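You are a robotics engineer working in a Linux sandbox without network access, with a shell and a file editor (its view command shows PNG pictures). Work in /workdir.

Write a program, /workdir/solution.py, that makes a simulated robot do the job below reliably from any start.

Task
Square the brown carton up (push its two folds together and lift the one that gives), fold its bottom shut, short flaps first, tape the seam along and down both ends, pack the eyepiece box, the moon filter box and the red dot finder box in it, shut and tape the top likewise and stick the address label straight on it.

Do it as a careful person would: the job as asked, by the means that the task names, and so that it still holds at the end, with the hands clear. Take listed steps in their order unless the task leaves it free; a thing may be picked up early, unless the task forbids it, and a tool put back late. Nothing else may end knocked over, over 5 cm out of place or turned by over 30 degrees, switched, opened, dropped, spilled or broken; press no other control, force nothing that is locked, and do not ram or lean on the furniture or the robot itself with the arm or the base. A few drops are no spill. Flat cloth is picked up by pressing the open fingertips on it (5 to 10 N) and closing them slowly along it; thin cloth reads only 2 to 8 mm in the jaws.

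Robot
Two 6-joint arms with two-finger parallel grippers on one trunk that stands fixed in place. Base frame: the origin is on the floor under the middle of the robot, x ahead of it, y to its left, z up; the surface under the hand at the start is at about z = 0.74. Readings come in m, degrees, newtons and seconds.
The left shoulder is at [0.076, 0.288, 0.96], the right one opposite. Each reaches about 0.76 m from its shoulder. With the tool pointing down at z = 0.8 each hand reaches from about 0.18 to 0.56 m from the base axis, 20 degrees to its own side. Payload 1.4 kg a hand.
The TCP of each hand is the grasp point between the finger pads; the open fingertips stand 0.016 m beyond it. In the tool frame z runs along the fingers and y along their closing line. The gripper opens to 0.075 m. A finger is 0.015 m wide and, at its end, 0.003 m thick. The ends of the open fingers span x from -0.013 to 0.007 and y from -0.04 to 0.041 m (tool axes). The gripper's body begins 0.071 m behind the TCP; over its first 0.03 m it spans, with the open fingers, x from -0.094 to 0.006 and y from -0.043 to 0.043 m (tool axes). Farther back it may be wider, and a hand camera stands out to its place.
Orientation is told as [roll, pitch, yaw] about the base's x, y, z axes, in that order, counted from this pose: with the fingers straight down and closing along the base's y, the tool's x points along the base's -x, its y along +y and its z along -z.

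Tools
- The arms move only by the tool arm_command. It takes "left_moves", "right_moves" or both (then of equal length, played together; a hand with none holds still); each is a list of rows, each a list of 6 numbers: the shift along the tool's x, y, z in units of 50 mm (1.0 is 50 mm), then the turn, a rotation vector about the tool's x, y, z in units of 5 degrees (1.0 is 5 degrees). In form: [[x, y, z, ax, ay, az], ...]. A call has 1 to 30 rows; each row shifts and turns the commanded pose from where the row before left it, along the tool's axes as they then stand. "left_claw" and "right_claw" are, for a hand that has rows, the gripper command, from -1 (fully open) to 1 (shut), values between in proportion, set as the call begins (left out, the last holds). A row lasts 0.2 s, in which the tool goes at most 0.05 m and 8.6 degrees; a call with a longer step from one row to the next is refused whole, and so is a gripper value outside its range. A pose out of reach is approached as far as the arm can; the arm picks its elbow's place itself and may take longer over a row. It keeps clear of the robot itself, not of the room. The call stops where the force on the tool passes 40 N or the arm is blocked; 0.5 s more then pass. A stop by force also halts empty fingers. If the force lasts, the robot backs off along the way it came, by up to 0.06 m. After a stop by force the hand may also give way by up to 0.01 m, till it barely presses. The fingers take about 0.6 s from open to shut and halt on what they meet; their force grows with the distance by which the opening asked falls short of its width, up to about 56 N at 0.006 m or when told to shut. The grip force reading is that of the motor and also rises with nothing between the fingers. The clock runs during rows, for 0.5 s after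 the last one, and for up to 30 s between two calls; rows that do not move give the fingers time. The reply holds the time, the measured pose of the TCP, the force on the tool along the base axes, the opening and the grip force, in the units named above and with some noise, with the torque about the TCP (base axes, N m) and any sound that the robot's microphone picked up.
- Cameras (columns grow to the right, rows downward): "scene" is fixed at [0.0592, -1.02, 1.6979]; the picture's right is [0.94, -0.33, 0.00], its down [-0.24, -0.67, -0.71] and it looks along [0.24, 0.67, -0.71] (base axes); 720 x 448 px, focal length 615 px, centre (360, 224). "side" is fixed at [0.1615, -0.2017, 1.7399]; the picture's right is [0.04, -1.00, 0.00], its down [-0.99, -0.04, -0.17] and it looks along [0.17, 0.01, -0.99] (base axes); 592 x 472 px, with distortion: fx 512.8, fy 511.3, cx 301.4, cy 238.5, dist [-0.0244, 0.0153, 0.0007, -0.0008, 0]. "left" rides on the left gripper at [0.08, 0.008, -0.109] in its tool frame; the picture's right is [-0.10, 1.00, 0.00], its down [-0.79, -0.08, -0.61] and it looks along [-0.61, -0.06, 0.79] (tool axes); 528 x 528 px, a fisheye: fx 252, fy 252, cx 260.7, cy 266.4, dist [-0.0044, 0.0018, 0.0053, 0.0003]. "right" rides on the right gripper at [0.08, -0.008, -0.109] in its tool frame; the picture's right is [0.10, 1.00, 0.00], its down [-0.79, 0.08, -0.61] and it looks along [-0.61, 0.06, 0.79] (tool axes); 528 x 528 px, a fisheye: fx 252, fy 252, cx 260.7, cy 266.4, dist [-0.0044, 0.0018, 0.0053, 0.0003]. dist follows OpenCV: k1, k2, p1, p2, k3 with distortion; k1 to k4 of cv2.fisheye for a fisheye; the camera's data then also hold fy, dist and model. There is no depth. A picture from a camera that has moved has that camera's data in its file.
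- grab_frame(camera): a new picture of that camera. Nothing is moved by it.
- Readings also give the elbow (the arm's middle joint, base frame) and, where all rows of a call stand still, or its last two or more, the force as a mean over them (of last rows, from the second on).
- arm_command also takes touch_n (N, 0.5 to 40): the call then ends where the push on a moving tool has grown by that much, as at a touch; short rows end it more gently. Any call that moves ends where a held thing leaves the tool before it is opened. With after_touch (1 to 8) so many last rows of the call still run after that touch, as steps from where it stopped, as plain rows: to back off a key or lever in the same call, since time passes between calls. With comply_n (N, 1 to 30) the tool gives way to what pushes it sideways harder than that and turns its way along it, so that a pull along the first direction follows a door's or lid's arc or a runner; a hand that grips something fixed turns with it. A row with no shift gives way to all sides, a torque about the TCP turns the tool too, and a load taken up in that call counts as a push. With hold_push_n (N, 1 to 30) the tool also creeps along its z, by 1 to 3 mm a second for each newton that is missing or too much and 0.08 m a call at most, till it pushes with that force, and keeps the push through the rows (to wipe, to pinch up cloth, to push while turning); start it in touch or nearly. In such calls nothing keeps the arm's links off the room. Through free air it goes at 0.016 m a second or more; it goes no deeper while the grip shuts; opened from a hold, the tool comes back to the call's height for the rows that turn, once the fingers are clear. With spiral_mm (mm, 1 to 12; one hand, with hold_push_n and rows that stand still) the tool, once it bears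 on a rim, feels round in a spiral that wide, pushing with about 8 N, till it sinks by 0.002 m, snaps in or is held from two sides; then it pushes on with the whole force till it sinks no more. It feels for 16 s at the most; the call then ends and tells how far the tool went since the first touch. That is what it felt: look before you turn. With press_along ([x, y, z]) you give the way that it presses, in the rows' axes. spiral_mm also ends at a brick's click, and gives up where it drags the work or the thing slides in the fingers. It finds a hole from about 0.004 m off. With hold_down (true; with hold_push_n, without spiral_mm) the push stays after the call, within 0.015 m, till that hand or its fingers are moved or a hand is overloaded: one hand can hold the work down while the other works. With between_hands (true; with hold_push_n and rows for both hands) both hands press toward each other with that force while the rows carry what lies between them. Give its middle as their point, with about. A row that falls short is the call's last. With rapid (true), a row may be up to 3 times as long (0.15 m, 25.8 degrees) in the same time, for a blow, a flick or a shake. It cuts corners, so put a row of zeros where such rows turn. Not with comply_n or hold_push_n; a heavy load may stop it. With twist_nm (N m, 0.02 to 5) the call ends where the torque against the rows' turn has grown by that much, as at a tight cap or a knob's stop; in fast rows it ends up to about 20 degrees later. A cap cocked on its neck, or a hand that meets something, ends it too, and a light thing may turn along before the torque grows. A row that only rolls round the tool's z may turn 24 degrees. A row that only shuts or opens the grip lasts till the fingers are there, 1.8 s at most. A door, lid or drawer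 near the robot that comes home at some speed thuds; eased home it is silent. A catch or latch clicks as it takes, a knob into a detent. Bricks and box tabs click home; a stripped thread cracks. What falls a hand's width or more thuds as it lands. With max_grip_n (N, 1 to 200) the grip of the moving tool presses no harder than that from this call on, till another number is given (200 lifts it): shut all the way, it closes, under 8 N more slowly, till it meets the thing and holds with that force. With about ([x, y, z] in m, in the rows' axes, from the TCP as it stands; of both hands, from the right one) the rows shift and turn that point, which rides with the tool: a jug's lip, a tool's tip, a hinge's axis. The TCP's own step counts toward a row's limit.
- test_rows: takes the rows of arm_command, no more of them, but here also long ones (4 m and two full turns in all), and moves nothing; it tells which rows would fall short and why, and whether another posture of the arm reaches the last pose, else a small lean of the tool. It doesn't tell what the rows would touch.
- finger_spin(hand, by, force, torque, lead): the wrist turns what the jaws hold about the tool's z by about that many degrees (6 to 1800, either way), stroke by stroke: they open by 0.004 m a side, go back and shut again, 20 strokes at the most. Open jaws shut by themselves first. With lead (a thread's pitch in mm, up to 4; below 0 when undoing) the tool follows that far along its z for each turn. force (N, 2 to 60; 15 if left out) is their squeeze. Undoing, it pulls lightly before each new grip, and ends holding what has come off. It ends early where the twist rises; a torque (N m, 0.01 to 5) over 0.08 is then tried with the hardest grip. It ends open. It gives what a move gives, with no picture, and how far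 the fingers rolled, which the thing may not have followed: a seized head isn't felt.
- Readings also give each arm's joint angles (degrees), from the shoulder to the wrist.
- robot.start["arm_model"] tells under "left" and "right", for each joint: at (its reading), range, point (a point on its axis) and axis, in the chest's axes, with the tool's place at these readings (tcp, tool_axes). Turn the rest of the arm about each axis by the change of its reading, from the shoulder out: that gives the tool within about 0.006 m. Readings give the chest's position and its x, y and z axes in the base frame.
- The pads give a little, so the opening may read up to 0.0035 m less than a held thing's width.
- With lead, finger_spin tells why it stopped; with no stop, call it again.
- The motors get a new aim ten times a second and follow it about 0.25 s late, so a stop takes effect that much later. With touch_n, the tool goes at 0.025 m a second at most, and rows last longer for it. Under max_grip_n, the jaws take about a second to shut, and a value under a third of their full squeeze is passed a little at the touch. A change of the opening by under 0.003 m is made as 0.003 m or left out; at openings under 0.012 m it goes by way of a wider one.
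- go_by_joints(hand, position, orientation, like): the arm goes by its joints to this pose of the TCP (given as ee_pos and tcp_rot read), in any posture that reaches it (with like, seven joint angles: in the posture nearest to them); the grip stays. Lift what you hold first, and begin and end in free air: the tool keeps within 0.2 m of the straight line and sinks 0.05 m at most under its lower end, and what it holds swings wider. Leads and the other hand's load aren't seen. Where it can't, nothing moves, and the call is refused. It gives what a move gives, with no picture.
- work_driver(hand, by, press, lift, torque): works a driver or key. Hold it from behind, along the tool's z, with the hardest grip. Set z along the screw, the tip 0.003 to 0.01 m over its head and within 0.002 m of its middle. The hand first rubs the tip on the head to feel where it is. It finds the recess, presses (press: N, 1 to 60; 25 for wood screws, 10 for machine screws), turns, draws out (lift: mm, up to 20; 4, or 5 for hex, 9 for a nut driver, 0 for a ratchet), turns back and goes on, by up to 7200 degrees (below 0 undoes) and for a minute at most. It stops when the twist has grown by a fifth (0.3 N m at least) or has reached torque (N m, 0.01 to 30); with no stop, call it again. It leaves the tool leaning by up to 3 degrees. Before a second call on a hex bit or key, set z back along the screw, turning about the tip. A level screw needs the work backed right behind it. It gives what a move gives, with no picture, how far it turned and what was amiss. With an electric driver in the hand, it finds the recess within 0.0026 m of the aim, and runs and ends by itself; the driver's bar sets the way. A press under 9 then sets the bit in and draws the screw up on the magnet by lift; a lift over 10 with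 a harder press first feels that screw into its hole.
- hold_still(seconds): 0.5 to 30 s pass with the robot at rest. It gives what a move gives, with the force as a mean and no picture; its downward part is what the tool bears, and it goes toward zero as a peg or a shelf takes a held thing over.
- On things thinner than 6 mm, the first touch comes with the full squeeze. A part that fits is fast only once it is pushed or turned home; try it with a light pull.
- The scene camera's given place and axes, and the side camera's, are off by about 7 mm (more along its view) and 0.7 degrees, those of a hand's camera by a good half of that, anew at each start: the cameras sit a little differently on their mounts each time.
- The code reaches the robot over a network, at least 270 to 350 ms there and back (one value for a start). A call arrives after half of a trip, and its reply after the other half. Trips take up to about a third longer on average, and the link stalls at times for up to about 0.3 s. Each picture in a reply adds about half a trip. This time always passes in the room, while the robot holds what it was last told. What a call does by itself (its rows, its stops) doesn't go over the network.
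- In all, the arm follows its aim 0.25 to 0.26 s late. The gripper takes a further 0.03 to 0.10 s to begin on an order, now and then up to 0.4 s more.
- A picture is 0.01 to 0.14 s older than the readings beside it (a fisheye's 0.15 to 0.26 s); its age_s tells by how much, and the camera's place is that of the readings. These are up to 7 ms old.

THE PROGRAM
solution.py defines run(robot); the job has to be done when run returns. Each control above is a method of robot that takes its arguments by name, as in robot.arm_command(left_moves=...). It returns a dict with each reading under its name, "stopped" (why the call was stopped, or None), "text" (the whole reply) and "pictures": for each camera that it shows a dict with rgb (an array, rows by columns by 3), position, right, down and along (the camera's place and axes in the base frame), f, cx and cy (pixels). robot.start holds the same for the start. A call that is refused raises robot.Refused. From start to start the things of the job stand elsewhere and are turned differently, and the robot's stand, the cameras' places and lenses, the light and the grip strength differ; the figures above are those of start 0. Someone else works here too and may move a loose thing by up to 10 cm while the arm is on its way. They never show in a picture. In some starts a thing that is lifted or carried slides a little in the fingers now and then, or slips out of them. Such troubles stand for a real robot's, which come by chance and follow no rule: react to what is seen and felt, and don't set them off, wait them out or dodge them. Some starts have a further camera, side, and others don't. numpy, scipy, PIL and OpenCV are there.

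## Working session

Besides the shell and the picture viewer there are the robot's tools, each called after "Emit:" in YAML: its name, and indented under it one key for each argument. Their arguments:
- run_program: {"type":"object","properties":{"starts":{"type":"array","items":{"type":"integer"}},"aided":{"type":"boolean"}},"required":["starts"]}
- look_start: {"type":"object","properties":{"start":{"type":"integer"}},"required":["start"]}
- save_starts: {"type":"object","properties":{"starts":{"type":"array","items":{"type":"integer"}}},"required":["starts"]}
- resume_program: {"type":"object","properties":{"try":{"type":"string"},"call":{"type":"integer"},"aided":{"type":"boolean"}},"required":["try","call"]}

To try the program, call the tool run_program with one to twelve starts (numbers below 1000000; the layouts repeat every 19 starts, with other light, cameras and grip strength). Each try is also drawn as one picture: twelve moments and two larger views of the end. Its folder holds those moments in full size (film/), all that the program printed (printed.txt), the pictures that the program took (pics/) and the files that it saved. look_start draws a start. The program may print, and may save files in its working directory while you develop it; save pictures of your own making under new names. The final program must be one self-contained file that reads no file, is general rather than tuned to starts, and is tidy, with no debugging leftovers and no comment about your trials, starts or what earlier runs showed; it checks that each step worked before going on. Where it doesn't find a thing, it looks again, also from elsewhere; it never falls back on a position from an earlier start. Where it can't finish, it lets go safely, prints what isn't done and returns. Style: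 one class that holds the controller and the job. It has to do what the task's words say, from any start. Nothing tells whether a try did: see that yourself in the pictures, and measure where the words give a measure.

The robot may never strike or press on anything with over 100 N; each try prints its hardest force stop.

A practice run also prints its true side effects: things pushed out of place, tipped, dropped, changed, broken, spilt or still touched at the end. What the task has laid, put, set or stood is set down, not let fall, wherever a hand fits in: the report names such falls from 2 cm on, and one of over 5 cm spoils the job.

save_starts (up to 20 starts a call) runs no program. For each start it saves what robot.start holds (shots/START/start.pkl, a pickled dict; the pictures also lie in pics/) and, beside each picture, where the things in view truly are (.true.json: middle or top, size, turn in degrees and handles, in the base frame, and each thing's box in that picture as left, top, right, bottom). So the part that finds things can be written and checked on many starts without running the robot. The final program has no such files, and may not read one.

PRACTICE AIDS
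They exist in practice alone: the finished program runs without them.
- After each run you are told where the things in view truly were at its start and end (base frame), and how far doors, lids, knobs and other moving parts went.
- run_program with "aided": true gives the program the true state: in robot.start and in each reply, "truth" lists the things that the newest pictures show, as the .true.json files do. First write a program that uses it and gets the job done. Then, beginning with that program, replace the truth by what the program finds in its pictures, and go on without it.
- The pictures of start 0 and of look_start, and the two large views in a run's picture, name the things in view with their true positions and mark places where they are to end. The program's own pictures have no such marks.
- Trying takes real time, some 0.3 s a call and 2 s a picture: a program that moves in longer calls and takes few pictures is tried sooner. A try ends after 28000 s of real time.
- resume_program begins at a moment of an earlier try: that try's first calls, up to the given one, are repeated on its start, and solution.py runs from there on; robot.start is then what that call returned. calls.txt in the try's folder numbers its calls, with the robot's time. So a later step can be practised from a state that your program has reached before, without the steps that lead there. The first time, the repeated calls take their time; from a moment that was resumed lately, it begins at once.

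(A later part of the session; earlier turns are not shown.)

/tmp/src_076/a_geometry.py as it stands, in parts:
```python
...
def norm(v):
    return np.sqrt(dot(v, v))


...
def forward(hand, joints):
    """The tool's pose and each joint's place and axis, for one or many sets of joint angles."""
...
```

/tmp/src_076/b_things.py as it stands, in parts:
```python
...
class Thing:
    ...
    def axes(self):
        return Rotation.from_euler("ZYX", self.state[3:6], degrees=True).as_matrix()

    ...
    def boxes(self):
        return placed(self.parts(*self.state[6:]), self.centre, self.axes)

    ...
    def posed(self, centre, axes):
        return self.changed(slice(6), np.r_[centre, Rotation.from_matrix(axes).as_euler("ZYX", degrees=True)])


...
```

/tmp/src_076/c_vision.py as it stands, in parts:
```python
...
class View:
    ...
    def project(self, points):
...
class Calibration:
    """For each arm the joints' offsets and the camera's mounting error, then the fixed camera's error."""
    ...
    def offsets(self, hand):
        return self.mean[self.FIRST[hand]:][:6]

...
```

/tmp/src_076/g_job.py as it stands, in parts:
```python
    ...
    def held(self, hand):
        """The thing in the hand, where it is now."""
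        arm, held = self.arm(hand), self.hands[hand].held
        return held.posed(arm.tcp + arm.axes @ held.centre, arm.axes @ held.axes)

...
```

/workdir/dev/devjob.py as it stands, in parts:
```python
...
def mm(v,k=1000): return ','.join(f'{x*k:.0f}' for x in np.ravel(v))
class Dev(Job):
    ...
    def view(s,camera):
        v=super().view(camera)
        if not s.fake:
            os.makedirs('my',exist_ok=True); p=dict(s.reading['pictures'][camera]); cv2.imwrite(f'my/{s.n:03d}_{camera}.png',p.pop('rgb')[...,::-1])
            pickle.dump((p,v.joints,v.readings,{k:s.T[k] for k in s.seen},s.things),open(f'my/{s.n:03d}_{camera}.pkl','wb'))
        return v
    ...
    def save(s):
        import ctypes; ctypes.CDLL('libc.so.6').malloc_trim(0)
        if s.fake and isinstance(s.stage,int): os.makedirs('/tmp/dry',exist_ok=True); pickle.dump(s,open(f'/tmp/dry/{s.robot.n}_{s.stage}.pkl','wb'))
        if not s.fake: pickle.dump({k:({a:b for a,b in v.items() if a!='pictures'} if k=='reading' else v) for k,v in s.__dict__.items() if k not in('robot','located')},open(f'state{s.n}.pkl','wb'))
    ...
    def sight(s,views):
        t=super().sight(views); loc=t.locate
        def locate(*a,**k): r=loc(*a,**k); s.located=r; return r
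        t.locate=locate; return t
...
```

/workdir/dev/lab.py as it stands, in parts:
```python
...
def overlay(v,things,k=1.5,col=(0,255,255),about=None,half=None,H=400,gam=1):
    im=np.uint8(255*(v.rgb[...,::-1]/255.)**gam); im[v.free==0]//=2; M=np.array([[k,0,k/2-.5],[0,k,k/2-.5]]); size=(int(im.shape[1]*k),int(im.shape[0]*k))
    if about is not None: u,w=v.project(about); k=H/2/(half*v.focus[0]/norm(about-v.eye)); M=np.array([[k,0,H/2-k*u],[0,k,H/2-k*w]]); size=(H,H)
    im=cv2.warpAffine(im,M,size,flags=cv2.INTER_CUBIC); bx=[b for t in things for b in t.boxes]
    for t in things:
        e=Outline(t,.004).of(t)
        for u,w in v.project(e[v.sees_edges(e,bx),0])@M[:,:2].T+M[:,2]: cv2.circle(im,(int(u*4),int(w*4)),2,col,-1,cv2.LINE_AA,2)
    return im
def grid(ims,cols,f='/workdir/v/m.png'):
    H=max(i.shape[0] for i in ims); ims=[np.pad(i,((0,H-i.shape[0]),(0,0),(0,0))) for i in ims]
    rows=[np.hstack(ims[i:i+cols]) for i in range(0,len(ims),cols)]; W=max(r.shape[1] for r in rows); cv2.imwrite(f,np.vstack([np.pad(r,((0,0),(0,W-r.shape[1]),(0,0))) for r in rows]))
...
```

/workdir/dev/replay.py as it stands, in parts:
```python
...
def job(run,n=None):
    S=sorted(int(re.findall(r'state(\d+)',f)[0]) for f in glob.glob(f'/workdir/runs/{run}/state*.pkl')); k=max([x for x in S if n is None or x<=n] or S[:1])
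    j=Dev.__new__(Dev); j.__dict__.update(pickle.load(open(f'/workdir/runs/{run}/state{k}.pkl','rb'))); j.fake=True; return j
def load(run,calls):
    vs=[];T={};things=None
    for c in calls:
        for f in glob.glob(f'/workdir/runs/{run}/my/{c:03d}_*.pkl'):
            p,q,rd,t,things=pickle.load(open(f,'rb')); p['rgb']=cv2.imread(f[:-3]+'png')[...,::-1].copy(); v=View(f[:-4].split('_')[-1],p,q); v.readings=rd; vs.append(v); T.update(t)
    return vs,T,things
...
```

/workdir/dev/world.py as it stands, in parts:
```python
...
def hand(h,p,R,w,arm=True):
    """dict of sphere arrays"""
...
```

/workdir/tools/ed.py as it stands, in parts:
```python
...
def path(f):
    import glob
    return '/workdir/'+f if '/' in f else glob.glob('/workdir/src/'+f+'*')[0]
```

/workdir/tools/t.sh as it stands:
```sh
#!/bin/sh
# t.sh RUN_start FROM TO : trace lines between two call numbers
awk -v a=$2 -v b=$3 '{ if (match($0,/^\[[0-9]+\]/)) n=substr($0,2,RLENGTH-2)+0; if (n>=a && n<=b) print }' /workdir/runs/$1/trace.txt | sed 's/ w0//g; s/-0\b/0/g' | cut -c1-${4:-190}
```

```bash
cd /workdir; tools/t.sh 076_start127 525 594 170 | cut -c1-200; ls runs/076_start127/my | tr '\n' ' ' | sed 's/[0-9]*_[a-z]*.pkl//g' | tail -c 700
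```

```text
[526] 1164 travel |l 455,293,941 e-1,2,3 F-3,-2,-1 w46 |r 284,-256,916 e1,-1,0 F0,-1,0 
  find 528 eyep sc69 at 454,235,771 y31 err 2,-16,0 y-1.2
  528 park r0.4/t36a-168c66
[529] 1167 travel |l 455,293,941 e-1,1,3 F-1,-1,0 w46 |r 330,-400,1030 e0,2,-4 F0,0,-1 
  529 take l0.5/t13a-90c90
[530] 1169 travel |l 443,252,863 e0,0,5 F0,1,-1 w56 |r 330,-400,1031 e0,1,-4 F1,0,-1 
[531] 1170 settle |l 443,252,863 e0,0,5 F-2,1,-1 w56 |r 330,-400,1031 e0,1,-4 F-1,0,-1 
[532] 1171 settle |l 445,253,860 e2,-1,8 F0,0,0 w56 |r 330,-400,1031 e1,1,-3 F1,0,0 
  stayed True 534 eyep sc56 at 454,235,771 y31 err 2,-16,0 y-1.2 aim 1,-2 y0
[535] 1174 take |l 445,253,818 e6,1,15 F3,-1,4 w56 |r 330,-401,1031 e0,1,-3 F0,1,0 eyepi=453,251,772,-148,3
[536] 1175 settle |l 443,254,800 e4,2,9 F2,0,1 w56 |r 330,-401,1031 e0,1,-3 F0,0,-1 eyepi=452,251,771,-148,0
[537] 1176 settle |l 444,251,799 e1,3,5 F-3,2,0 w56 |r 330,-401,1031 e0,1,-3 F1,0,0 
[538] 1178 grip |l 445,251,799 e2,3,5 F-2,0,0 w44 |r 330,-401,1031 e0,1,-3 F0,1,-1 held 17,1,4 eyepi=448,249,771,-150,0
[540] 1181 take |l 442,251,852 e-2,4,-10 F-1,0,0 w8 |r 330,-401,1031 e0,1,-3 F0,0,0 held 7,-2,56 eyepi=440,250,771,-151,0
     > stopped in row 6 (left hand): the held thing left the tool; the commanded pose is now the measured one
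  stowed 540 eye sc56 seen  true 255,-235 z31 y-4 t0
  let go at 540
[541] 1183 let_go |l 444,249,902 e-2,2,-10 F-2,1,0 w56 |r 317,-402,1084 e0,0,-4 F-1,1,-1 
[542] 1185 travel |l 383,-8,1012 e2,1,-5 F0,0,1 w56 |r 285,-268,914 e1,-2,0 F1,-1,1 
  track 547 sc58 at 382,-101,793 y122 err 0,-9,1 y-1.0 W94/87 fl 2,1,0,-3 {'lB': 90, 'fB': 90, 'bB': 90, 'rB': 94} guess 0,1,0 y-1
[548] 1192 travel |l 452,283,939 e4,1,5 F0,1,1 w56 |r 284,-267,913 e0,-1,-1 F0,0,1 
  find 550 eyep sc70 at 441,234,771 y28 err 1,-16,0 y-1.0
  550 park r0.4/t36a-168c80
[551] 1195 travel |l 452,283,938 e4,1,5 F1,0,0 w56 |r 330,-400,1031 e1,1,-3 F-1,0,-2 
  551 take l6.4/t13a-90c90
[552] 1197 travel |l 431,252,861 e-1,0,3 F-4,1,1 w56 |r 330,-400,1031 e1,1,-3 F0,0,0 
[553] 1198 settle |l 432,252,861 e0,0,2 F-2,2,0 w56 |r 330,-400,1031 e1,1,-3 F0,0,-1 
  stayed True 555 eyep sc54 at 441,234,771 y28 err 1,-16,0 y-1.0 aim -6,9 y3
[556] 1201 take |l 426,263,812 e4,-1,7 F2,-1,0 w56 |r 330,-400,1031 e1,1,-3 F0,0,-1 
[557] 1202 settle |l 426,263,801 e4,-1,8 F-1,0,-1 w56 |r 330,-400,1031 e1,1,-3 F2,1,-1 
[558] 1204 grip |l 425,263,799 e3,0,6 F1,0,2 w44 |r 330,-400,1031 e1,1,-3 F0,1,-1 held 3,1,-1 eyepi=435,247,771,-151,0
[560] 1206 take |l 424,261,851 e-3,3,-12 F-1,-1,-2 w44 |r 330,-401,1031 e1,1,-2 F0,0,0 held 3,3,0 eyepi=434,246,822,-150,1
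  560 lower_ l6.5/t13a-92c90
[561] 1210 travel |l 395,-74,997 e-2,3,1 F0,0,0 w44 |r 330,-401,1032 e1,1,-2 F0,0,0 held -2,2,2 eyepi=380,-95,967,121,18
[562] 1211 settle |l 395,-74,997 e-2,3,1 F0,0,-2 w44 |r 330,-401,1032 e1,1,-2 F0,0,0 held -2,2,2 
[563] 1212 settle |l 400,-72,1003 e-4,2,-3 F-2,3,-2 w44 |r 330,-401,1032 e1,1,-2 F1,-1,0 held -5,2,1 eyepi=383,-95,973,120,18
  stayed True 565 cart sc47 at 382,-101,793 y122 aim 1,4 y0
[566] 1216 settle |l 416,-65,901 e-3,1,4 F0,1,-1 w44 |r 330,-401,1032 e1,1,-2 F0,0,-1 held -3,1,2 eyepi=398,-82,869,121,9
[567] 1218 lower_ |l 419,-71,819 e-4,2,-1 F-2,4,-1 w44 |r 330,-401,1032 e1,1,-2 F0,0,0 held 0,0,4 eyepi=401,-83,786,121,4
[568] 1220 set_do |l 419,-69,801 e-1,-1,5 F-1,2,0 w44 |r 330,-401,1032 e1,1,-2 F0,0,-1 held -1,0,4 eyepi=400,-81,768,121,4
[569] 1222 grip |l 419,-69,801 e0,-1,5 F1,1,1 w50 |r 330,-401,1032 e1,0,-1 F1,0,-1 eyepi=401,-81,766,121,0
[570] 1224 set_do |l 403,-73,1004 e2,0,-10 F-1,1,-2 w50 |r 330,-401,1032 e1,1,-2 F0,0,0 
[571] 1226 travel |l 287,-80,1011 e3,-3,-3 F1,-2,0 w50 |r 330,-401,1032 e1,0,-1 F1,0,0 
  track 573 sc50,50 at 381,-90,793 y123 err 1,2,1 y0.4 W91/87 fl 3,0,2,-4 {'lB': 90, 'fB': 90, 'bB': 90, 'rB': 94} guess 0,11,0 y1
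  stowed 573 eye sc34 seen 5,-24 true -2,-23 z26 y-2 t0
== 573 8 t=1226 cpu=339 wall=1546 mem=710
[574] 1232 travel |l 378,245,930 e1,1,-2 F1,0,0 w50 |r 330,-401,1033 e1,0,-1 F0,1,-1 
  find 576 moon sc52 at 387,200,762 y31 err -6,-13,0 y-1.3
  576 park r0.1/t27a-170c77
[577] 1235 travel |l 379,246,930 e1,2,-2 F2,0,0 w50 |r 329,-401,1028 e-1,0,-1 F-2,1,-1 
  577 take l4.7/t0a-180c90
[578] 1237 travel |l 381,210,839 e-3,1,2 F-1,0,0 w57 |r 330,-401,1029 e-1,0,-1 F-1,1,-1 
[579] 1238 settle |l 382,210,838 e-2,1,2 F-1,0,0 w57 |r 330,-401,1029 e-1,0,-1 F-1,0,0 
  stayed True 581 moon sc56 at 387,200,762 y31 err -6,-13,0 y-1.3 aim 8,-1 y1
[582] 1241 take |l 389,211,795 e5,-2,10 F-2,0,4 w57 |r 330,-401,1029 e-1,0,-1 F-1,1,-1 moon =394,214,763,-148,5
[583] 1242 settle |l 392,213,781 e8,0,8 F0,-1,1 w57 |r 330,-401,1029 e-1,0,-1 F-1,0,-1 moon =399,219,775,-147,65
[584] 1243 settle |l 385,208,776 e5,1,6 F0,1,1 w57 |r 330,-401,1029 e-1,0,-1 F-1,0,-1 moon =398,219,771,-138,90
[585] 1244 settle |l 387,210,778 e0,1,3 F0,-1,-1 w57 |r 330,-401,1029 e-1,0,-1 F-1,0,-1 moon =398,219,771,-149,90
[586] 1247 grip |l 388,209,778 e1,1,2 F-1,0,0 w24 |r 330,-401,1029 e-1,0,0 F-1,1,-1 held 16,-1,-11 moon =386,211,772,-166,90
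[588] 1249 grip |l 388,209,778 e1,1,2 F0,0,0 w57 |r 330,-401,1029 e-1,0,0 F0,0,0 moon =386,211,771,-149,90
[589] 1250 take |l 387,209,836 e-3,3,-6 F0,0,-1 w57 |r 330,-401,1029 e-1,0,0 F-1,1,-1 
  stowed 589 moo sc56 seen 5,-24 true 251,-170 z31 y-2 t90
  let go at 589
[590] 1252 let_go |l 387,210,890 e-2,0,-6 F0,0,-1 w57 |r 321,-402,1079 e0,1,-3 F-1,2,-1 
[591] 1254 travel |l 384,4,1014 e1,3,-8 F0,0,-1 w57 |r 284,-257,913 e1,-3,-1 F0,0,0 
  track 594 sc60 at 381,-100,793 y122 err 0,-8,1 y0.8 W93/87 fl 3,1,0,-3 {'lB': 90, 'fB': 90, 'bB': 90, 'rB': 94} guess 0,-10,0 y0
596_left.png  597_scene.png  599_left.png  600_right.png  601_scene.png  603_left.png  604_right.png  605_scene.png  608_left.png  609_right.png  610_scene.png  612_left.png  613_scene.png  615_left.png  616_right.png  617_scene.png  619_left.png  620_right.png  621_scene.png  625_left.png  626_scene.png  629_left.png  630_right.png  631_scene.png  633_left.png  634_scene.png  636_left.png  637_right.png  638_scene.png  640_left.png  641_right.png  642_scene.png  646_left.png  647_scene.png  653_left.png  658_left.png  659_right.png  660_scene.png  662_left.png  663_scene.png  665_left.png  666_right.png  667_scene.png  669_left.png  670_right.png  671_scene.png  675_left.png  676_scene.png 
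```

```bash
cd /workdir; cat dev/replay.py; ls runs/076_start127/my/5[2-8]*.png; ls runs/076_start127/state5*; ls dev tools
```

```text
"""offline access to the views that a run saved"""
import sys,glob,re; sys.path.insert(0,'/workdir/dev')
from devjob import *
from lab import overlay,grid
def job(run,n=None):
    S=sorted(int(re.findall(r'state(\d+)',f)[0]) for f in glob.glob(f'/workdir/runs/{run}/state*.pkl')); k=max([x for x in S if n is None or x<=n] or S[:1])
    j=Dev.__new__(Dev); j.__dict__.update(pickle.load(open(f'/workdir/runs/{run}/state{k}.pkl','rb'))); j.fake=True; return j
def load(run,calls):
    vs=[];T={};things=None
    for c in calls:
        for f in glob.glob(f'/workdir/runs/{run}/my/{c:03d}_*.pkl'):
            p,q,rd,t,things=pickle.load(open(f,'rb')); p['rgb']=cv2.imread(f[:-3]+'png')[...,::-1].copy(); v=View(f[:-4].split('_')[-1],p,q); v.readings=rd; vs.append(v); T.update(t)
    return vs,T,things
def looks(run): return [int(os.path.basename(f)[:3]) for f in sorted(glob.glob(f'/workdir/runs/{run}/my/*_scene.pkl'))]
runs/076_start127/my/523_left.png
runs/076_start127/my/524_right.png
runs/076_start127/my/525_scene.png
runs/076_start127/my/527_left.png
runs/076_start127/my/528_scene.png
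runs/076_start127/my/533_left.png
runs/076_start127/my/534_scene.png
runs/076_start127/my/539_left.png
runs/076_start127/my/545_left.png
runs/076_start127/my/546_right.png
runs/076_start127/my/547_scene.png
runs/076_start127/my/549_left.png
runs/076_start127/my/550_scene.png
runs/076_start127/my/554_left.png
runs/076_start127/my/555_scene.png
runs/076_start127/my/559_left.png
runs/076_start127/my/564_left.png
runs/076_start127/my/565_scene.png
runs/076_start127/my/572_left.png
runs/076_start127/my/573_scene.png
runs/076_start127/my/575_left.png
runs/076_start127/my/576_scene.png
runs/076_start127/my/580_left.png
runs/076_start127/my/581_scene.png
runs/076_start127/my/587_left.png
runs/076_start127/state510.pkl
runs/076_start127/state525.pkl
runs/076_start127/state528.pkl
runs/076_start127/state547.pkl
runs/076_start127/state550.pkl
runs/076_start127/state573.pkl
runs/076_start127/state576.pkl
runs/076_start127/state594.pkl
dev:
__pycache__
bench.py
benchtrack.py
build.py
core.py
devjob.py
dry.py
dryrun.py
faces.py
fake.py
flex.py
flipsearch.py
foldflex.py
foldforce.py
foldstats.py
gaps.py
geo.py
goods.py
holdsearch.py
hs2.py
job.py
lab.py
labelreach.py
layouts.pkl
maps.py
packstudy.py
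pick.py
poses.py
replay.py
resume.txt
roller.py
steps.py
tapesearch.py
vis.py
world.py
wrapper.py

tools:
crop.py
dry.sh
ed.py
layouts.py
mm.py
mont.py
p.sh
s.sh
t.sh
tips.py
up.py
```

```bash
cd /workdir; cat dev/lab.py; cat tools/ed.py; cat dev/wrapper.py; cat tools/dry.sh; cat dev/dryrun.py
```

```text
import sys,json,glob,time,pickle,os; sys.path.insert(0,'/workdir/dev')
from job import *
np.set_printoptions(precision=3,suppress=True,linewidth=200)
def qread(r,h): return inverse(h,vec(*r[h+'_ee_pos']),Rotation.from_euler('xyz',r[h+'_tcp_rot'],degrees=True).as_matrix()@TOOL_DOWN)
def loadview(f):
    d=json.load(open(f[:-4]+'.json')); d['rgb']=cv2.imread(f)[...,::-1].copy(); name=[k for k in('left','right','scene') if k in os.path.basename(f).split('.')[0].split('_')[:2]][0]
    v=View(name,d,qread(d['r'],name) if name in HANDS else None); v.r=d['r']; v.T={t['name'].replace('brown carton ',''):t for t in d.get('truth') or []}; v.f=f; return v
def domask(v,cal):
    S=[arm_spheres(h,qread(v.r,h)+cal.offsets(h),hand_spheres(h,v.r[h+'_grip_width'])) for h in HANDS]
    v.mask(np.vstack([s[0] for s in S]),np.concatenate([s[1] for s in S]))
def sight(views,cal):
    s=Sight(views,cal)
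    for v in s.views: domask(v,cal)
    return s
def overlay(v,things,k=1.5,col=(0,255,255),about=None,half=None,H=400,gam=1):
    im=np.uint8(255*(v.rgb[...,::-1]/255.)**gam); im[v.free==0]//=2; M=np.array([[k,0,k/2-.5],[0,k,k/2-.5]]); size=(int(im.shape[1]*k),int(im.shape[0]*k))
    if about is not None: u,w=v.project(about); k=H/2/(half*v.focus[0]/norm(about-v.eye)); M=np.array([[k,0,H/2-k*u],[0,k,H/2-k*w]]); size=(H,H)
    im=cv2.warpAffine(im,M,size,flags=cv2.INTER_CUBIC); bx=[b for t in things for b in t.boxes]
    for t in things:
        e=Outline(t,.004).of(t)
        for u,w in v.project(e[v.sees_edges(e,bx),0])@M[:,:2].T+M[:,2]: cv2.circle(im,(int(u*4),int(w*4)),2,col,-1,cv2.LINE_AA,2)
    return im
def grid(ims,cols,f='/workdir/v/m.png'):
    H=max(i.shape[0] for i in ims); ims=[np.pad(i,((0,H-i.shape[0]),(0,0),(0,0))) for i in ims]
    rows=[np.hstack(ims[i:i+cols]) for i in range(0,len(ims),cols)]; W=max(r.shape[1] for r in rows); cv2.imwrite(f,np.vstack([np.pad(r,((0,0),(0,W-r.shape[1]),(0,0))) for r in rows]))
def truth_things(T):
    o={}
    for k in GOODS:
        if k in T: o[k]=Thing(solid,T[k]["centre"],T[k]["yaw"],shape=GOODS[k][0],colour=GOODS[k][1])
    if 'goods board' in T: o['board']=Thing(solid,T["goods board"]["centre"],T["goods board"]["yaw"],shape=BOARD)
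    if 'red tape gun' in T: o['gun']=Thing(gun_parts,T['red tape gun']['centre'],T['red tape gun']['yaw'])
    if 'address label' in T: o['feeder']=Thing(feeder_parts,T['address label']['centre'],T['address label']['yaw'])
    if 'brown carton' in T: t=T['brown carton']; o['carton']=Thing(carton_parts,vec(*t['centre'][:2],TABLE+PLY+.075*sin(2))+.075*heading(t['yaw']),t['yaw'],0,90,[2]+[0]*8)
    return o
"""helpers for editing src: swap(file, 'def name', new_text) replaces one def/class block"""
import re
def swap(f,head,new):
    p=path(f); L=open(p).read().split('\n')
    idx=[i for i,l in enumerate(L) if l.strip().startswith(head+'(') or l.strip().startswith(head+':')]; assert len(idx)==1,(head,idx)
    i=idx[0]; ind=len(L[i])-len(L[i].lstrip()); j=i+1
    while j<len(L) and (not L[j].strip() or len(L[j])-len(L[j].lstrip())>ind): j+=1
    while not L[j-1].strip(): j-=1
    while L[i-1].strip().startswith('@'): i-=1
    if not new.strip():
        while j<len(L) and not L[j].strip(): j+=1
    L[i:j]=new.strip('\n').split('\n') if new.strip() else []
    open(p,'w').write('\n'.join(L))
def sub(f,a,b,n=1):
    p=path(f); s=open(p).read(); assert s.count(a)>=1 and (n!=1 or s.count(a)==1),(a,s.count(a)); open(p,'w').write(s.replace(a,b))
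def add(f,new): open(path(f),'a').write(new)
def path(f):
    import glob
    return '/workdir/'+f if '/' in f else glob.glob('/workdir/src/'+f+'*')[0]
import sys; sys.path.insert(0,'/workdir/dev')
from devjob import *
def run(robot):
    j=Dev(robot); j.go(); print('stage',j.stage,'calls',j.n,'cpu',round(time.process_time()-j.t0),'wall',round(time.time()-j.w0))
#!/bin/sh
# dry.sh LAYOUTS_A LAYOUTS_B STEPS [width]
cd /workdir; python dev/dryrun.py $1 $3 > /tmp/o1 2>&1 &
python dev/dryrun.py $2 $3 > /tmp/o2 2>&1; wait
cat /tmp/o1 /tmp/o2 | grep -v "^==" | tr '\n' ' ' | sed -E 's/LAYOUT/\n/g; s/  */ /g; s#/t[0-9]+a-?[0-9]+c-?[0-9]+##g; s/ [0-9]+ ([a-z_]{3,6}) ([lr][0-9i])/ \1 \2/g' | cut -c1-${4:-300}
"""python dev/dryrun.py LAYOUTS[:AFTER_STAGE] [LAST] - kinematic dry run"""
import sys; sys.path.insert(0,'/workdir/dev')
from fake import *; from devjob import *
def dry(n,stage): return pickle.load(open(f'/tmp/dry/{n}_{stage}.pkl','rb'))
if __name__=='__main__':
  for a in sys.argv[1].split(','):
    n,*st=map(int,a.split(':'))
    print('LAYOUT',n); j=dry(n,st[0]) if st else Dev(Fake(n)); j.t0=time.process_time(); ok=j.go(None,int(sys.argv[2]) if len(sys.argv)>2 else 99); print('->',ok,j.stage,round(j.reading['time']),j.n,round(time.process_time()-j.t0),flush=True)
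```

```bash
cd /workdir; cat > /tmp/a1.py <<'E'
import sys; sys.path.insert(0,'/workdir/dev')
from replay import *
run='076_start127'
j=job(run,528); print(np.degrees(j.calibration.offsets(LEFT)), j.calibration.mean[6:12], np.degrees(j.calibration.offsets(RIGHT)), j.calibration.mean[24:])
ims=[]
for calls,name in (((533,534),'eyepiece box'),((554,555),'eyepiece box'),((580,581),'moon filter box')):
    vs,T,things=load(run,calls); j.things=things; s=j.sight(vs); th=things[name]
    f,sc=s.locate([th],(.014,.014,6),others=j.boxes(name,'table'),count=2)
    print(mm(th.centre),mm(f.centre),sc,mm(T[name]['centre']))
    ims.append(overlay(s.views[0],[f],about=f.centre,half=.085,H=440,gam=.7))
for c,name in ((539,'eyepiece box'),(559,'eyepiece box'),(587,'moon filter box')):
    vs,T,things=load(run,[c]); s=j.sight(vs); hand,q=vs[0].readings[LEFT]; a=forward(LEFT,q+j.calibration.offsets(LEFT)); f=hand.held.posed(a.tcp+a.axes@hand.held.centre,a.axes@hand.held.axes)
    ims.append(overlay(s.views[0],[f],about=f.centre,half=.085,H=440,gam=.7))
grid(ims,3)
E
python /tmp/a1.py
```

```text
[-0.73  -1.7    0.871 -0.188 -1.477  2.146] [-0.013 -0.     0.024 -0.003  0.001  0.03 ] [-0.118  0.411 -0.081 -0.268  0.119 -3.709] [ 0.006 -0.006 -0.012 -0.001  0.003 -0.007]
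454,235,771 454,234,771 0.5608830274079193 452,251,771
441,234,771 436,244,771 0.5440361756667659 440,250,771
387,200,762 395,198,762 0.5637261336953724 393,213,761
```

View /workdir/v/m.png

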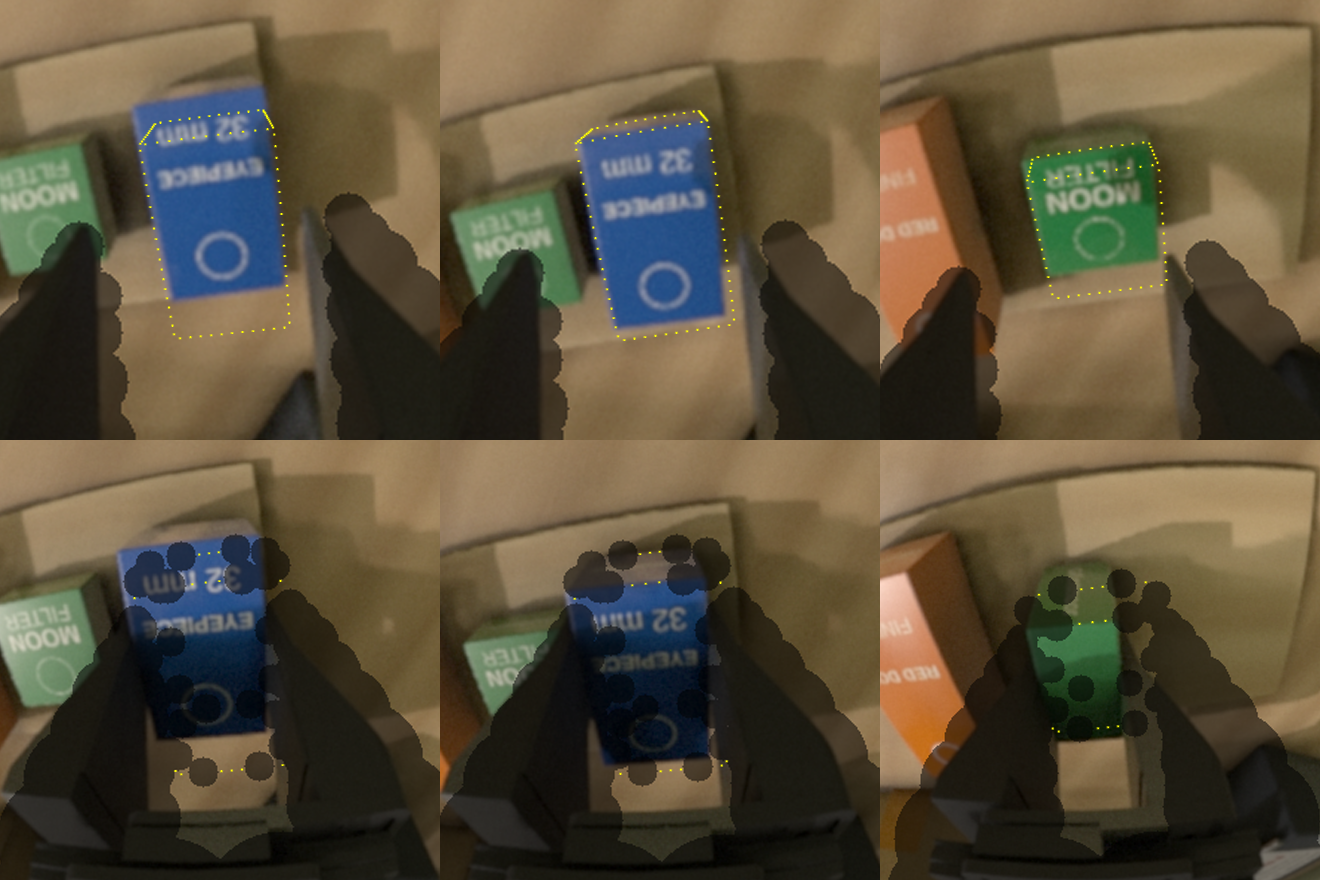

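```bash
cd /workdir; cat > /tmp/a2.py <<'E'
import sys; sys.path.insert(0,'/workdir/dev')
from replay import *
for d in sorted(glob.glob('/workdir/runs/0[67]*_start*')):
    run=os.path.basename(d)
    if not os.path.exists(d+'/my/002_left.pkl') and not os.path.exists(d+'/my/003_left.pkl'): continue
    try: j=job(run,20)
    except Exception as e: continue
    m=j.calibration.mean
    print(run[:3],run[9:].ljust(4),'L',mm(np.degrees(m[:6]),10).ljust(24),mm(m[6:9]).ljust(10),mm(np.degrees(m[9:12]),10).ljust(10),'R',mm(np.degrees(m[12:18]),10).ljust(24),mm(m[18:21]).ljust(10),mm(np.degrees(m[21:24]),10))
E
python /tmp/a2.py | tail -32; ls runs/076_start127/my/0[01]*.png | tr '\n' ' '
```

```text
071 1    L 3,19,-25,37,18,7         -0,1,-5    -1,0,1     R -5,-13,13,-17,-15,6      -4,3,3     -5,-3,-1
071 17   L 6,4,-6,8,2,-26           2,-4,2     -1,2,6     R -6,8,-3,15,-8,12         -0,-2,-1   -3,4,-3
071 2    L -1,34,-36,53,4,-22       1,3,-5     -1,-1,-0   R 0,-9,13,-14,-8,-19       -0,-6,-4   -1,-2,0
071 5    L 0,11,-16,22,6,10         -2,1,3     -3,3,2     R 10,-9,7,-12,15,-35       -3,1,-0    1,-2,1
071 7    L -1,4,-8,12,4,46          3,-0,-0    1,1,-1     R -7,0,2,-1,-23,-18        -2,-1,1    -4,-0,-0
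071 8    L -4,27,-31,44,4,23        -2,-2,2    0,3,-0     R 8,-29,27,-37,-2,-53      -3,6,-1    -1,-0,0
072 0    L 1,12,-13,23,3,-7         1,2,-2     1,0,2      R 2,-4,5,-3,0,-23          4,-2,1     -3,1,-2
072 1    L 3,19,-27,39,18,6         0,1,-5     -0,0,1     R -5,-13,12,-16,-16,5      -4,3,3     -5,-3,-1
072 17   L 5,3,-4,6,2,-26           3,-4,2     -1,2,5     R -5,8,-6,17,-7,13         -1,-2,-1   -2,4,-2
072 2    L -2,35,-39,56,3,-21       1,3,-5     -1,-1,-0   R 1,-7,10,-12,-8,-18       -0,-6,-4   -2,-2,-0
072 7    L -1,4,-8,12,4,46          3,-0,-0    1,1,-1     R -7,1,1,0,-23,-17         -2,-1,2    -4,-0,-1
072 8    L -4,27,-32,44,4,23        -2,-1,2    0,3,0      R 9,-29,26,-37,-0,-52      -4,6,-1    -1,0,0
074 0    L 1,12,-13,22,3,-7         1,2,-2     1,0,2      R 2,-6,7,-4,-0,-23         4,-2,2     -3,2,-2
074 1    L 2,20,-27,39,18,5         0,1,-5     -0,0,0     R -5,-13,13,-16,-16,6      -4,3,3     -5,-3,-1
074 12   L -1,10,-12,12,-14,-53     -2,-0,4    2,0,-1     R -7,-1,6,-1,-13,14        -3,-1,-1   -3,-3,-0
074 2    L -2,33,-36,53,3,-19       0,2,-5     -2,-0,-0   R 3,-6,6,-10,-6,-17        -1,-5,-4   -1,-1,-0
074 7    L -2,4,-8,13,4,45          3,-0,-0    2,1,-1     R -7,-1,3,-0,-24,-17       -2,-1,1    -4,0,-1
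074 8    L -4,27,-32,44,5,22        -2,-1,2    0,2,-0     R 8,-30,29,-39,-2,-52      -3,6,-1    -1,-0,0
075 115  L 3,19,-23,36,18,7         -4,-3,-1   1,1,2      R -5,-15,14,-16,-16,5      1,-4,-6    -2,-3,-1
075 117  L 14,-11,7,-22,27,12       -7,-3,6    -3,-0,-1   R 3,-6,10,-14,7,12         2,2,1      -0,3,-2
075 118  L 6,5,10,-4,11,17          -5,2,-4    -1,-0,1    R 6,1,3,-2,8,-27           -2,1,-1    0,3,-2
075 119  L 0,7,-11,19,4,13          1,2,-3     2,-1,-1    R 11,-7,6,-14,14,-39       -0,3,3     -1,-1,-0
075 120  L 3,-14,13,-26,-0,6        -4,1,5     -1,1,-2    R 1,-8,6,-17,-8,-35        -2,2,-11   -1,-0,-0
075 121  L -3,2,-5,10,2,45          1,4,-1     1,2,-1     R -5,-2,1,1,-20,-16        -2,3,-3    -2,-3,-1
075 123  L -4,-6,6,-3,-17,-7        1,1,-1     1,-1,-0    R -12,11,-11,21,-20,44     -9,3,2     -4,-2,1
075 124  L 9,-9,6,-2,15,22          -2,-3,-4   2,0,0      R -3,31,-30,50,1,27        -1,2,-0    0,1,-1
076 125  L 7,-14,11,-17,12,23       2,4,0      1,0,1      R -3,6,-5,6,-3,33          2,1,-1     -1,-1,-1
076 127  L -7,-17,9,-2,-15,21       -13,-0,24  -2,0,17    R -1,4,-1,-3,1,-37         -2,1,5     -0,-3,-2
076 128  L 4,-17,18,-30,2,21        1,0,-2     -1,-1,-0   R 1,-7,5,-12,-1,-4         -4,-0,3    3,-1,-0
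076 129  L 5,4,-4,9,11,22           2,1,-3     0,2,-1     R -5,17,-16,29,-12,-11     2,1,-9     -2,3,0
076 130  L -3,8,-8,16,-5,22         -1,2,5     -1,3,-0    R -3,-2,3,1,-8,21          5,-3,1     1,1,-1
076 132  L -7,21,-20,33,-7,6        3,-2,-0    -1,2,2     R 9,-14,14,-17,20,17       3,1,1      -3,-0,0
runs/076_start127/my/002_left.png runs/076_start127/my/003_right.png runs/076_start127/my/005_left.png runs/076_start127/my/006_right.png runs/076_start127/my/008_left.png runs/076_start127/my/009_right.png runs/076_start127/my/011_left.png runs/076_start127/my/012_right.png runs/076_start127/my/014_left.png runs/076_start127/my/015_right.png runs/076_start127/my/016_scene.png 
```

```bash
cd /workdir; cat > /tmp/a3.py <<'E'
import sys; sys.path.insert(0,'/workdir/dev')
from replay import *
ims=[]
for run in sys.argv[1:]:
  for name,calls in ((LEFT,(2,5,8,11,14)),(RIGHT,(3,6,9,12,15))):
    views,T,_=load(run,calls); cal=Calibration(); view=views[0]; arm=forward(name,view.joints)
    brightest=np.max([each.hsv[...,2] for each in views],0)
    im=cv2.cvtColor(np.uint8(255*brightest),cv2.COLOR_GRAY2BGR); K=3; x0,y0=160,230
    im=cv2.resize(im[y0:y0+90,x0:x0+220],None,fx=K,fy=K,interpolation=cv2.INTER_CUBIC); o=''
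    for side in(-1,1):
        tip = arm.tcp + arm.axes @ vec(0.007, side * (OPEN / 2 + 0.0015), TIP)
        expected = view.project(tip)
        u, v = expected.astype(int) - 18
        patch = cv2.resize(brightest[v:v + 44, u:u + 36], None, fx=4, fy=4, interpolation=cv2.INTER_CUBIC)
        dark = patch < (np.percentile(patch, 10) + np.median(patch[:24])) / 2
        labels = cv2.connectedComponents(np.uint8(dark))[1]
        rows, columns = np.nonzero(labels == np.argmax(np.bincount(labels[-1], dark[-1])))
        found = vec(u + columns[rows < rows.min() + 8].mean() / 4 - 0.4, v + rows.min() / 4 - 1)
        cv2.circle(im,tuple(int(a) for a in (expected-(x0,y0)+.5)*K),3,(0,255,0),-1); cv2.circle(im,tuple(int(a) for a in (found-(x0,y0)+.5)*K),3,(0,0,255),-1); o+=f' {np.round(found-expected,1)} at {np.round(expected)}'
    print(run,name,o); ims.append(im)
grid(ims,2)
E
python /tmp/a3.py 076_start127 076_start129 075_start120 075_start123
```

```text
076_start127 left  [-12.3   7.9] at [195. 239.] [15.8 -5.2] at [326. 228.]
076_start127 right  [-5.  -0.9] at [196. 231.] [0.4 0.2] at [329. 243.]
076_start129 left  [0.2 0.6] at [195. 240.] [-2.2  1.7] at [326. 229.]
076_start129 right  [ 0.6 -2.7] at [193. 230.] [-7.  -4.5] at [326. 242.]
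075_start120 left  [-6.8 -1.8] at [194. 239.] [-0.8 -1.5] at [326. 228.]
075_start120 right  [  0.2 -11.8] at [195. 236.] [ -6.8 -12.6] at [328. 247.]
075_start123 left  [-0.7  0.5] at [195. 240.] [-1.5  1. ] at [326. 229.]
075_start123 right  [ -8.5 -12.7] at [194. 232.] [ -1.9 -12.8] at [327. 244.]
```

View /workdir/v/m.png

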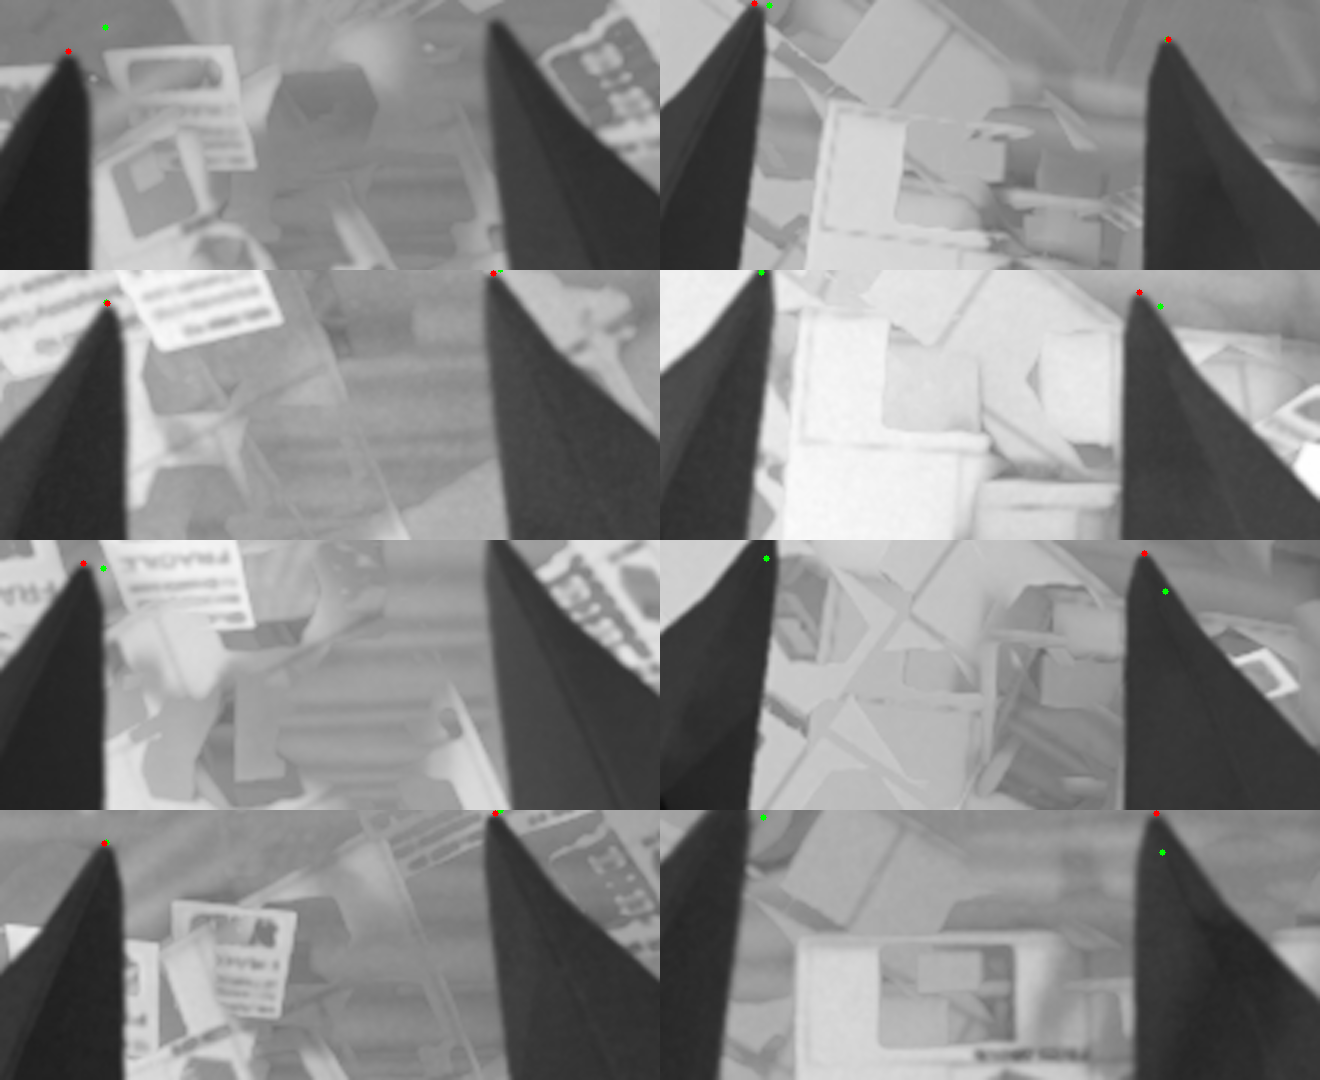

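```bash
cd /workdir; cat > /tmp/a4.py <<'E'
import sys; sys.path.insert(0,'/workdir/dev')
from replay import *
runs={}
for d in sorted(glob.glob('/workdir/runs/0*_start*')):
    if all(glob.glob(d+f'/my/{c:03d}_left.pkl') for c in (2,5,8,11,14)) and all(glob.glob(d+f'/my/{c:03d}_right.pkl') for c in (3,6,9,12,15)): runs[d.split('start')[-1]]=os.path.basename(d)
print(len(runs)); D=[]; ims=[]
for run in runs.values():
  o=run
  for name,calls in ((LEFT,(2,5,8,11,14)),(RIGHT,(3,6,9,12,15))):
    try: views,T,_=load(run,calls)
    except Exception as e: continue
    view=views[0]; arm=forward(name,view.joints)
    brightest=np.max([each.hsv[...,2] for each in views],0); F=[]
    for side in(-1,1):
        tip = arm.tcp + arm.axes @ vec(0.007, side * (OPEN / 2 + 0.0015), TIP)
        expected = view.project(tip)
        u, v = expected.astype(int) - 18
        patch = cv2.resize(brightest[v:v + 44, u:u + 36], None, fx=4, fy=4, interpolation=cv2.INTER_CUBIC)
        dark = patch < (np.percentile(patch, 10) + np.median(patch[:24])) / 2
        labels = cv2.connectedComponents(np.uint8(dark))[1]
        rows, columns = np.nonzero(labels == np.argmax(np.bincount(labels[-1], dark[-1])))
        old = vec(u + columns[rows < rows.min() + 8].mean() / 4 - 0.4, v + rows.min() / 4 - 1)
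        u, v = expected.astype(int) - 28
        patch = cv2.resize(brightest[v:v + 72, u:u + 56], None, fx=4, fy=4, interpolation=cv2.INTER_CUBIC)
        fd,bg=np.percentile(patch, 5) , np.percentile(patch[:80], 15)
        dark = patch < (fd+bg) / 2
        labels = cv2.connectedComponents(np.uint8(dark))[1]
        rows, columns = np.nonzero(labels == np.argmax(np.bincount(labels[-1], dark[-1])))
        found = vec(u + columns[rows < rows.min() + 8].mean() / 4 - 0.4, v + rows.min() / 4 - 1)
        if norm(found-old)>.8: o+=f' {name[0]}{side} {np.round(old-expected,1)}->{np.round(found-expected,1)} {fd:.2f} {bg:.2f}'
        F.append(found-expected); D.append((*(found-old),fd,bg))
        im=cv2.cvtColor(np.uint8(np.clip(255*patch,0,255)),cv2.COLOR_GRAY2BGR); cv2.circle(im,tuple(int(a) for a in (found-(u,v)+.5)*4),4,(0,0,255),-1); ims.append(cv2.resize(im,(56*1+14,72+18)))
    ims[-1][:,-1]=255; D[-1]+=(); np.save('/tmp/x',F); globals().setdefault('S',[]).append((*(F[0]+F[1])/2,*(F[1]-F[0])))
  if len(o)>14: print(o)
D=np.array(D); S=np.array(S); print(np.median(D,0),D.min(0),D.max(0)); print('mean u,v,gap,roll',S.mean(0),S.std(0),abs(S).max(0),len(S))
grid(ims,16)
E
python /tmp/a4.py
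```

```text
24
053_start4 l1 [-0.4  2.4]->[-0.2  3.4] 0.19 0.62
074_start7 l-1 [2. 4.]->[2. 5.] 0.18 0.50
074_start0 l1 [-3.1 -1.3]->[-3.  -0.3] 0.18 0.48 r-1 [1.2 7.8]->[1.6 8.6] 0.22 0.69
075_start118 l-1 [-17.4   5.6]->[1.1 9.6] 0.15 0.47 l1 [ -4.1 -10.7]->[4.7 8.6] 0.19 0.63
075_start124 r-1 [-2.7 -1.4]->[-3.1 -0.7] 0.17 0.47
076_start125 l1 [-6.5  2.6]->[-6.4  3.6] 0.25 0.70
076_start127 l-1 [-12.3   7.9]->[-12.3   8.9] 0.14 0.49 l1 [15.8 -5.2]->[-1.1  7.1] 0.21 0.67
076_start130 r-1 [5.2 8.7]->[5.2 9.7] 0.18 0.52
[-0.     0.25   0.187  0.534] [-16.924   0.      0.13    0.36 ] [18.514 19.25   0.263  0.825]
mean u,v,gap,roll [-1.09  -0.463  0.408 -0.242] [4.119 5.082 3.971 0.748] [ 9.583 12.249 11.191  1.875] 48
```

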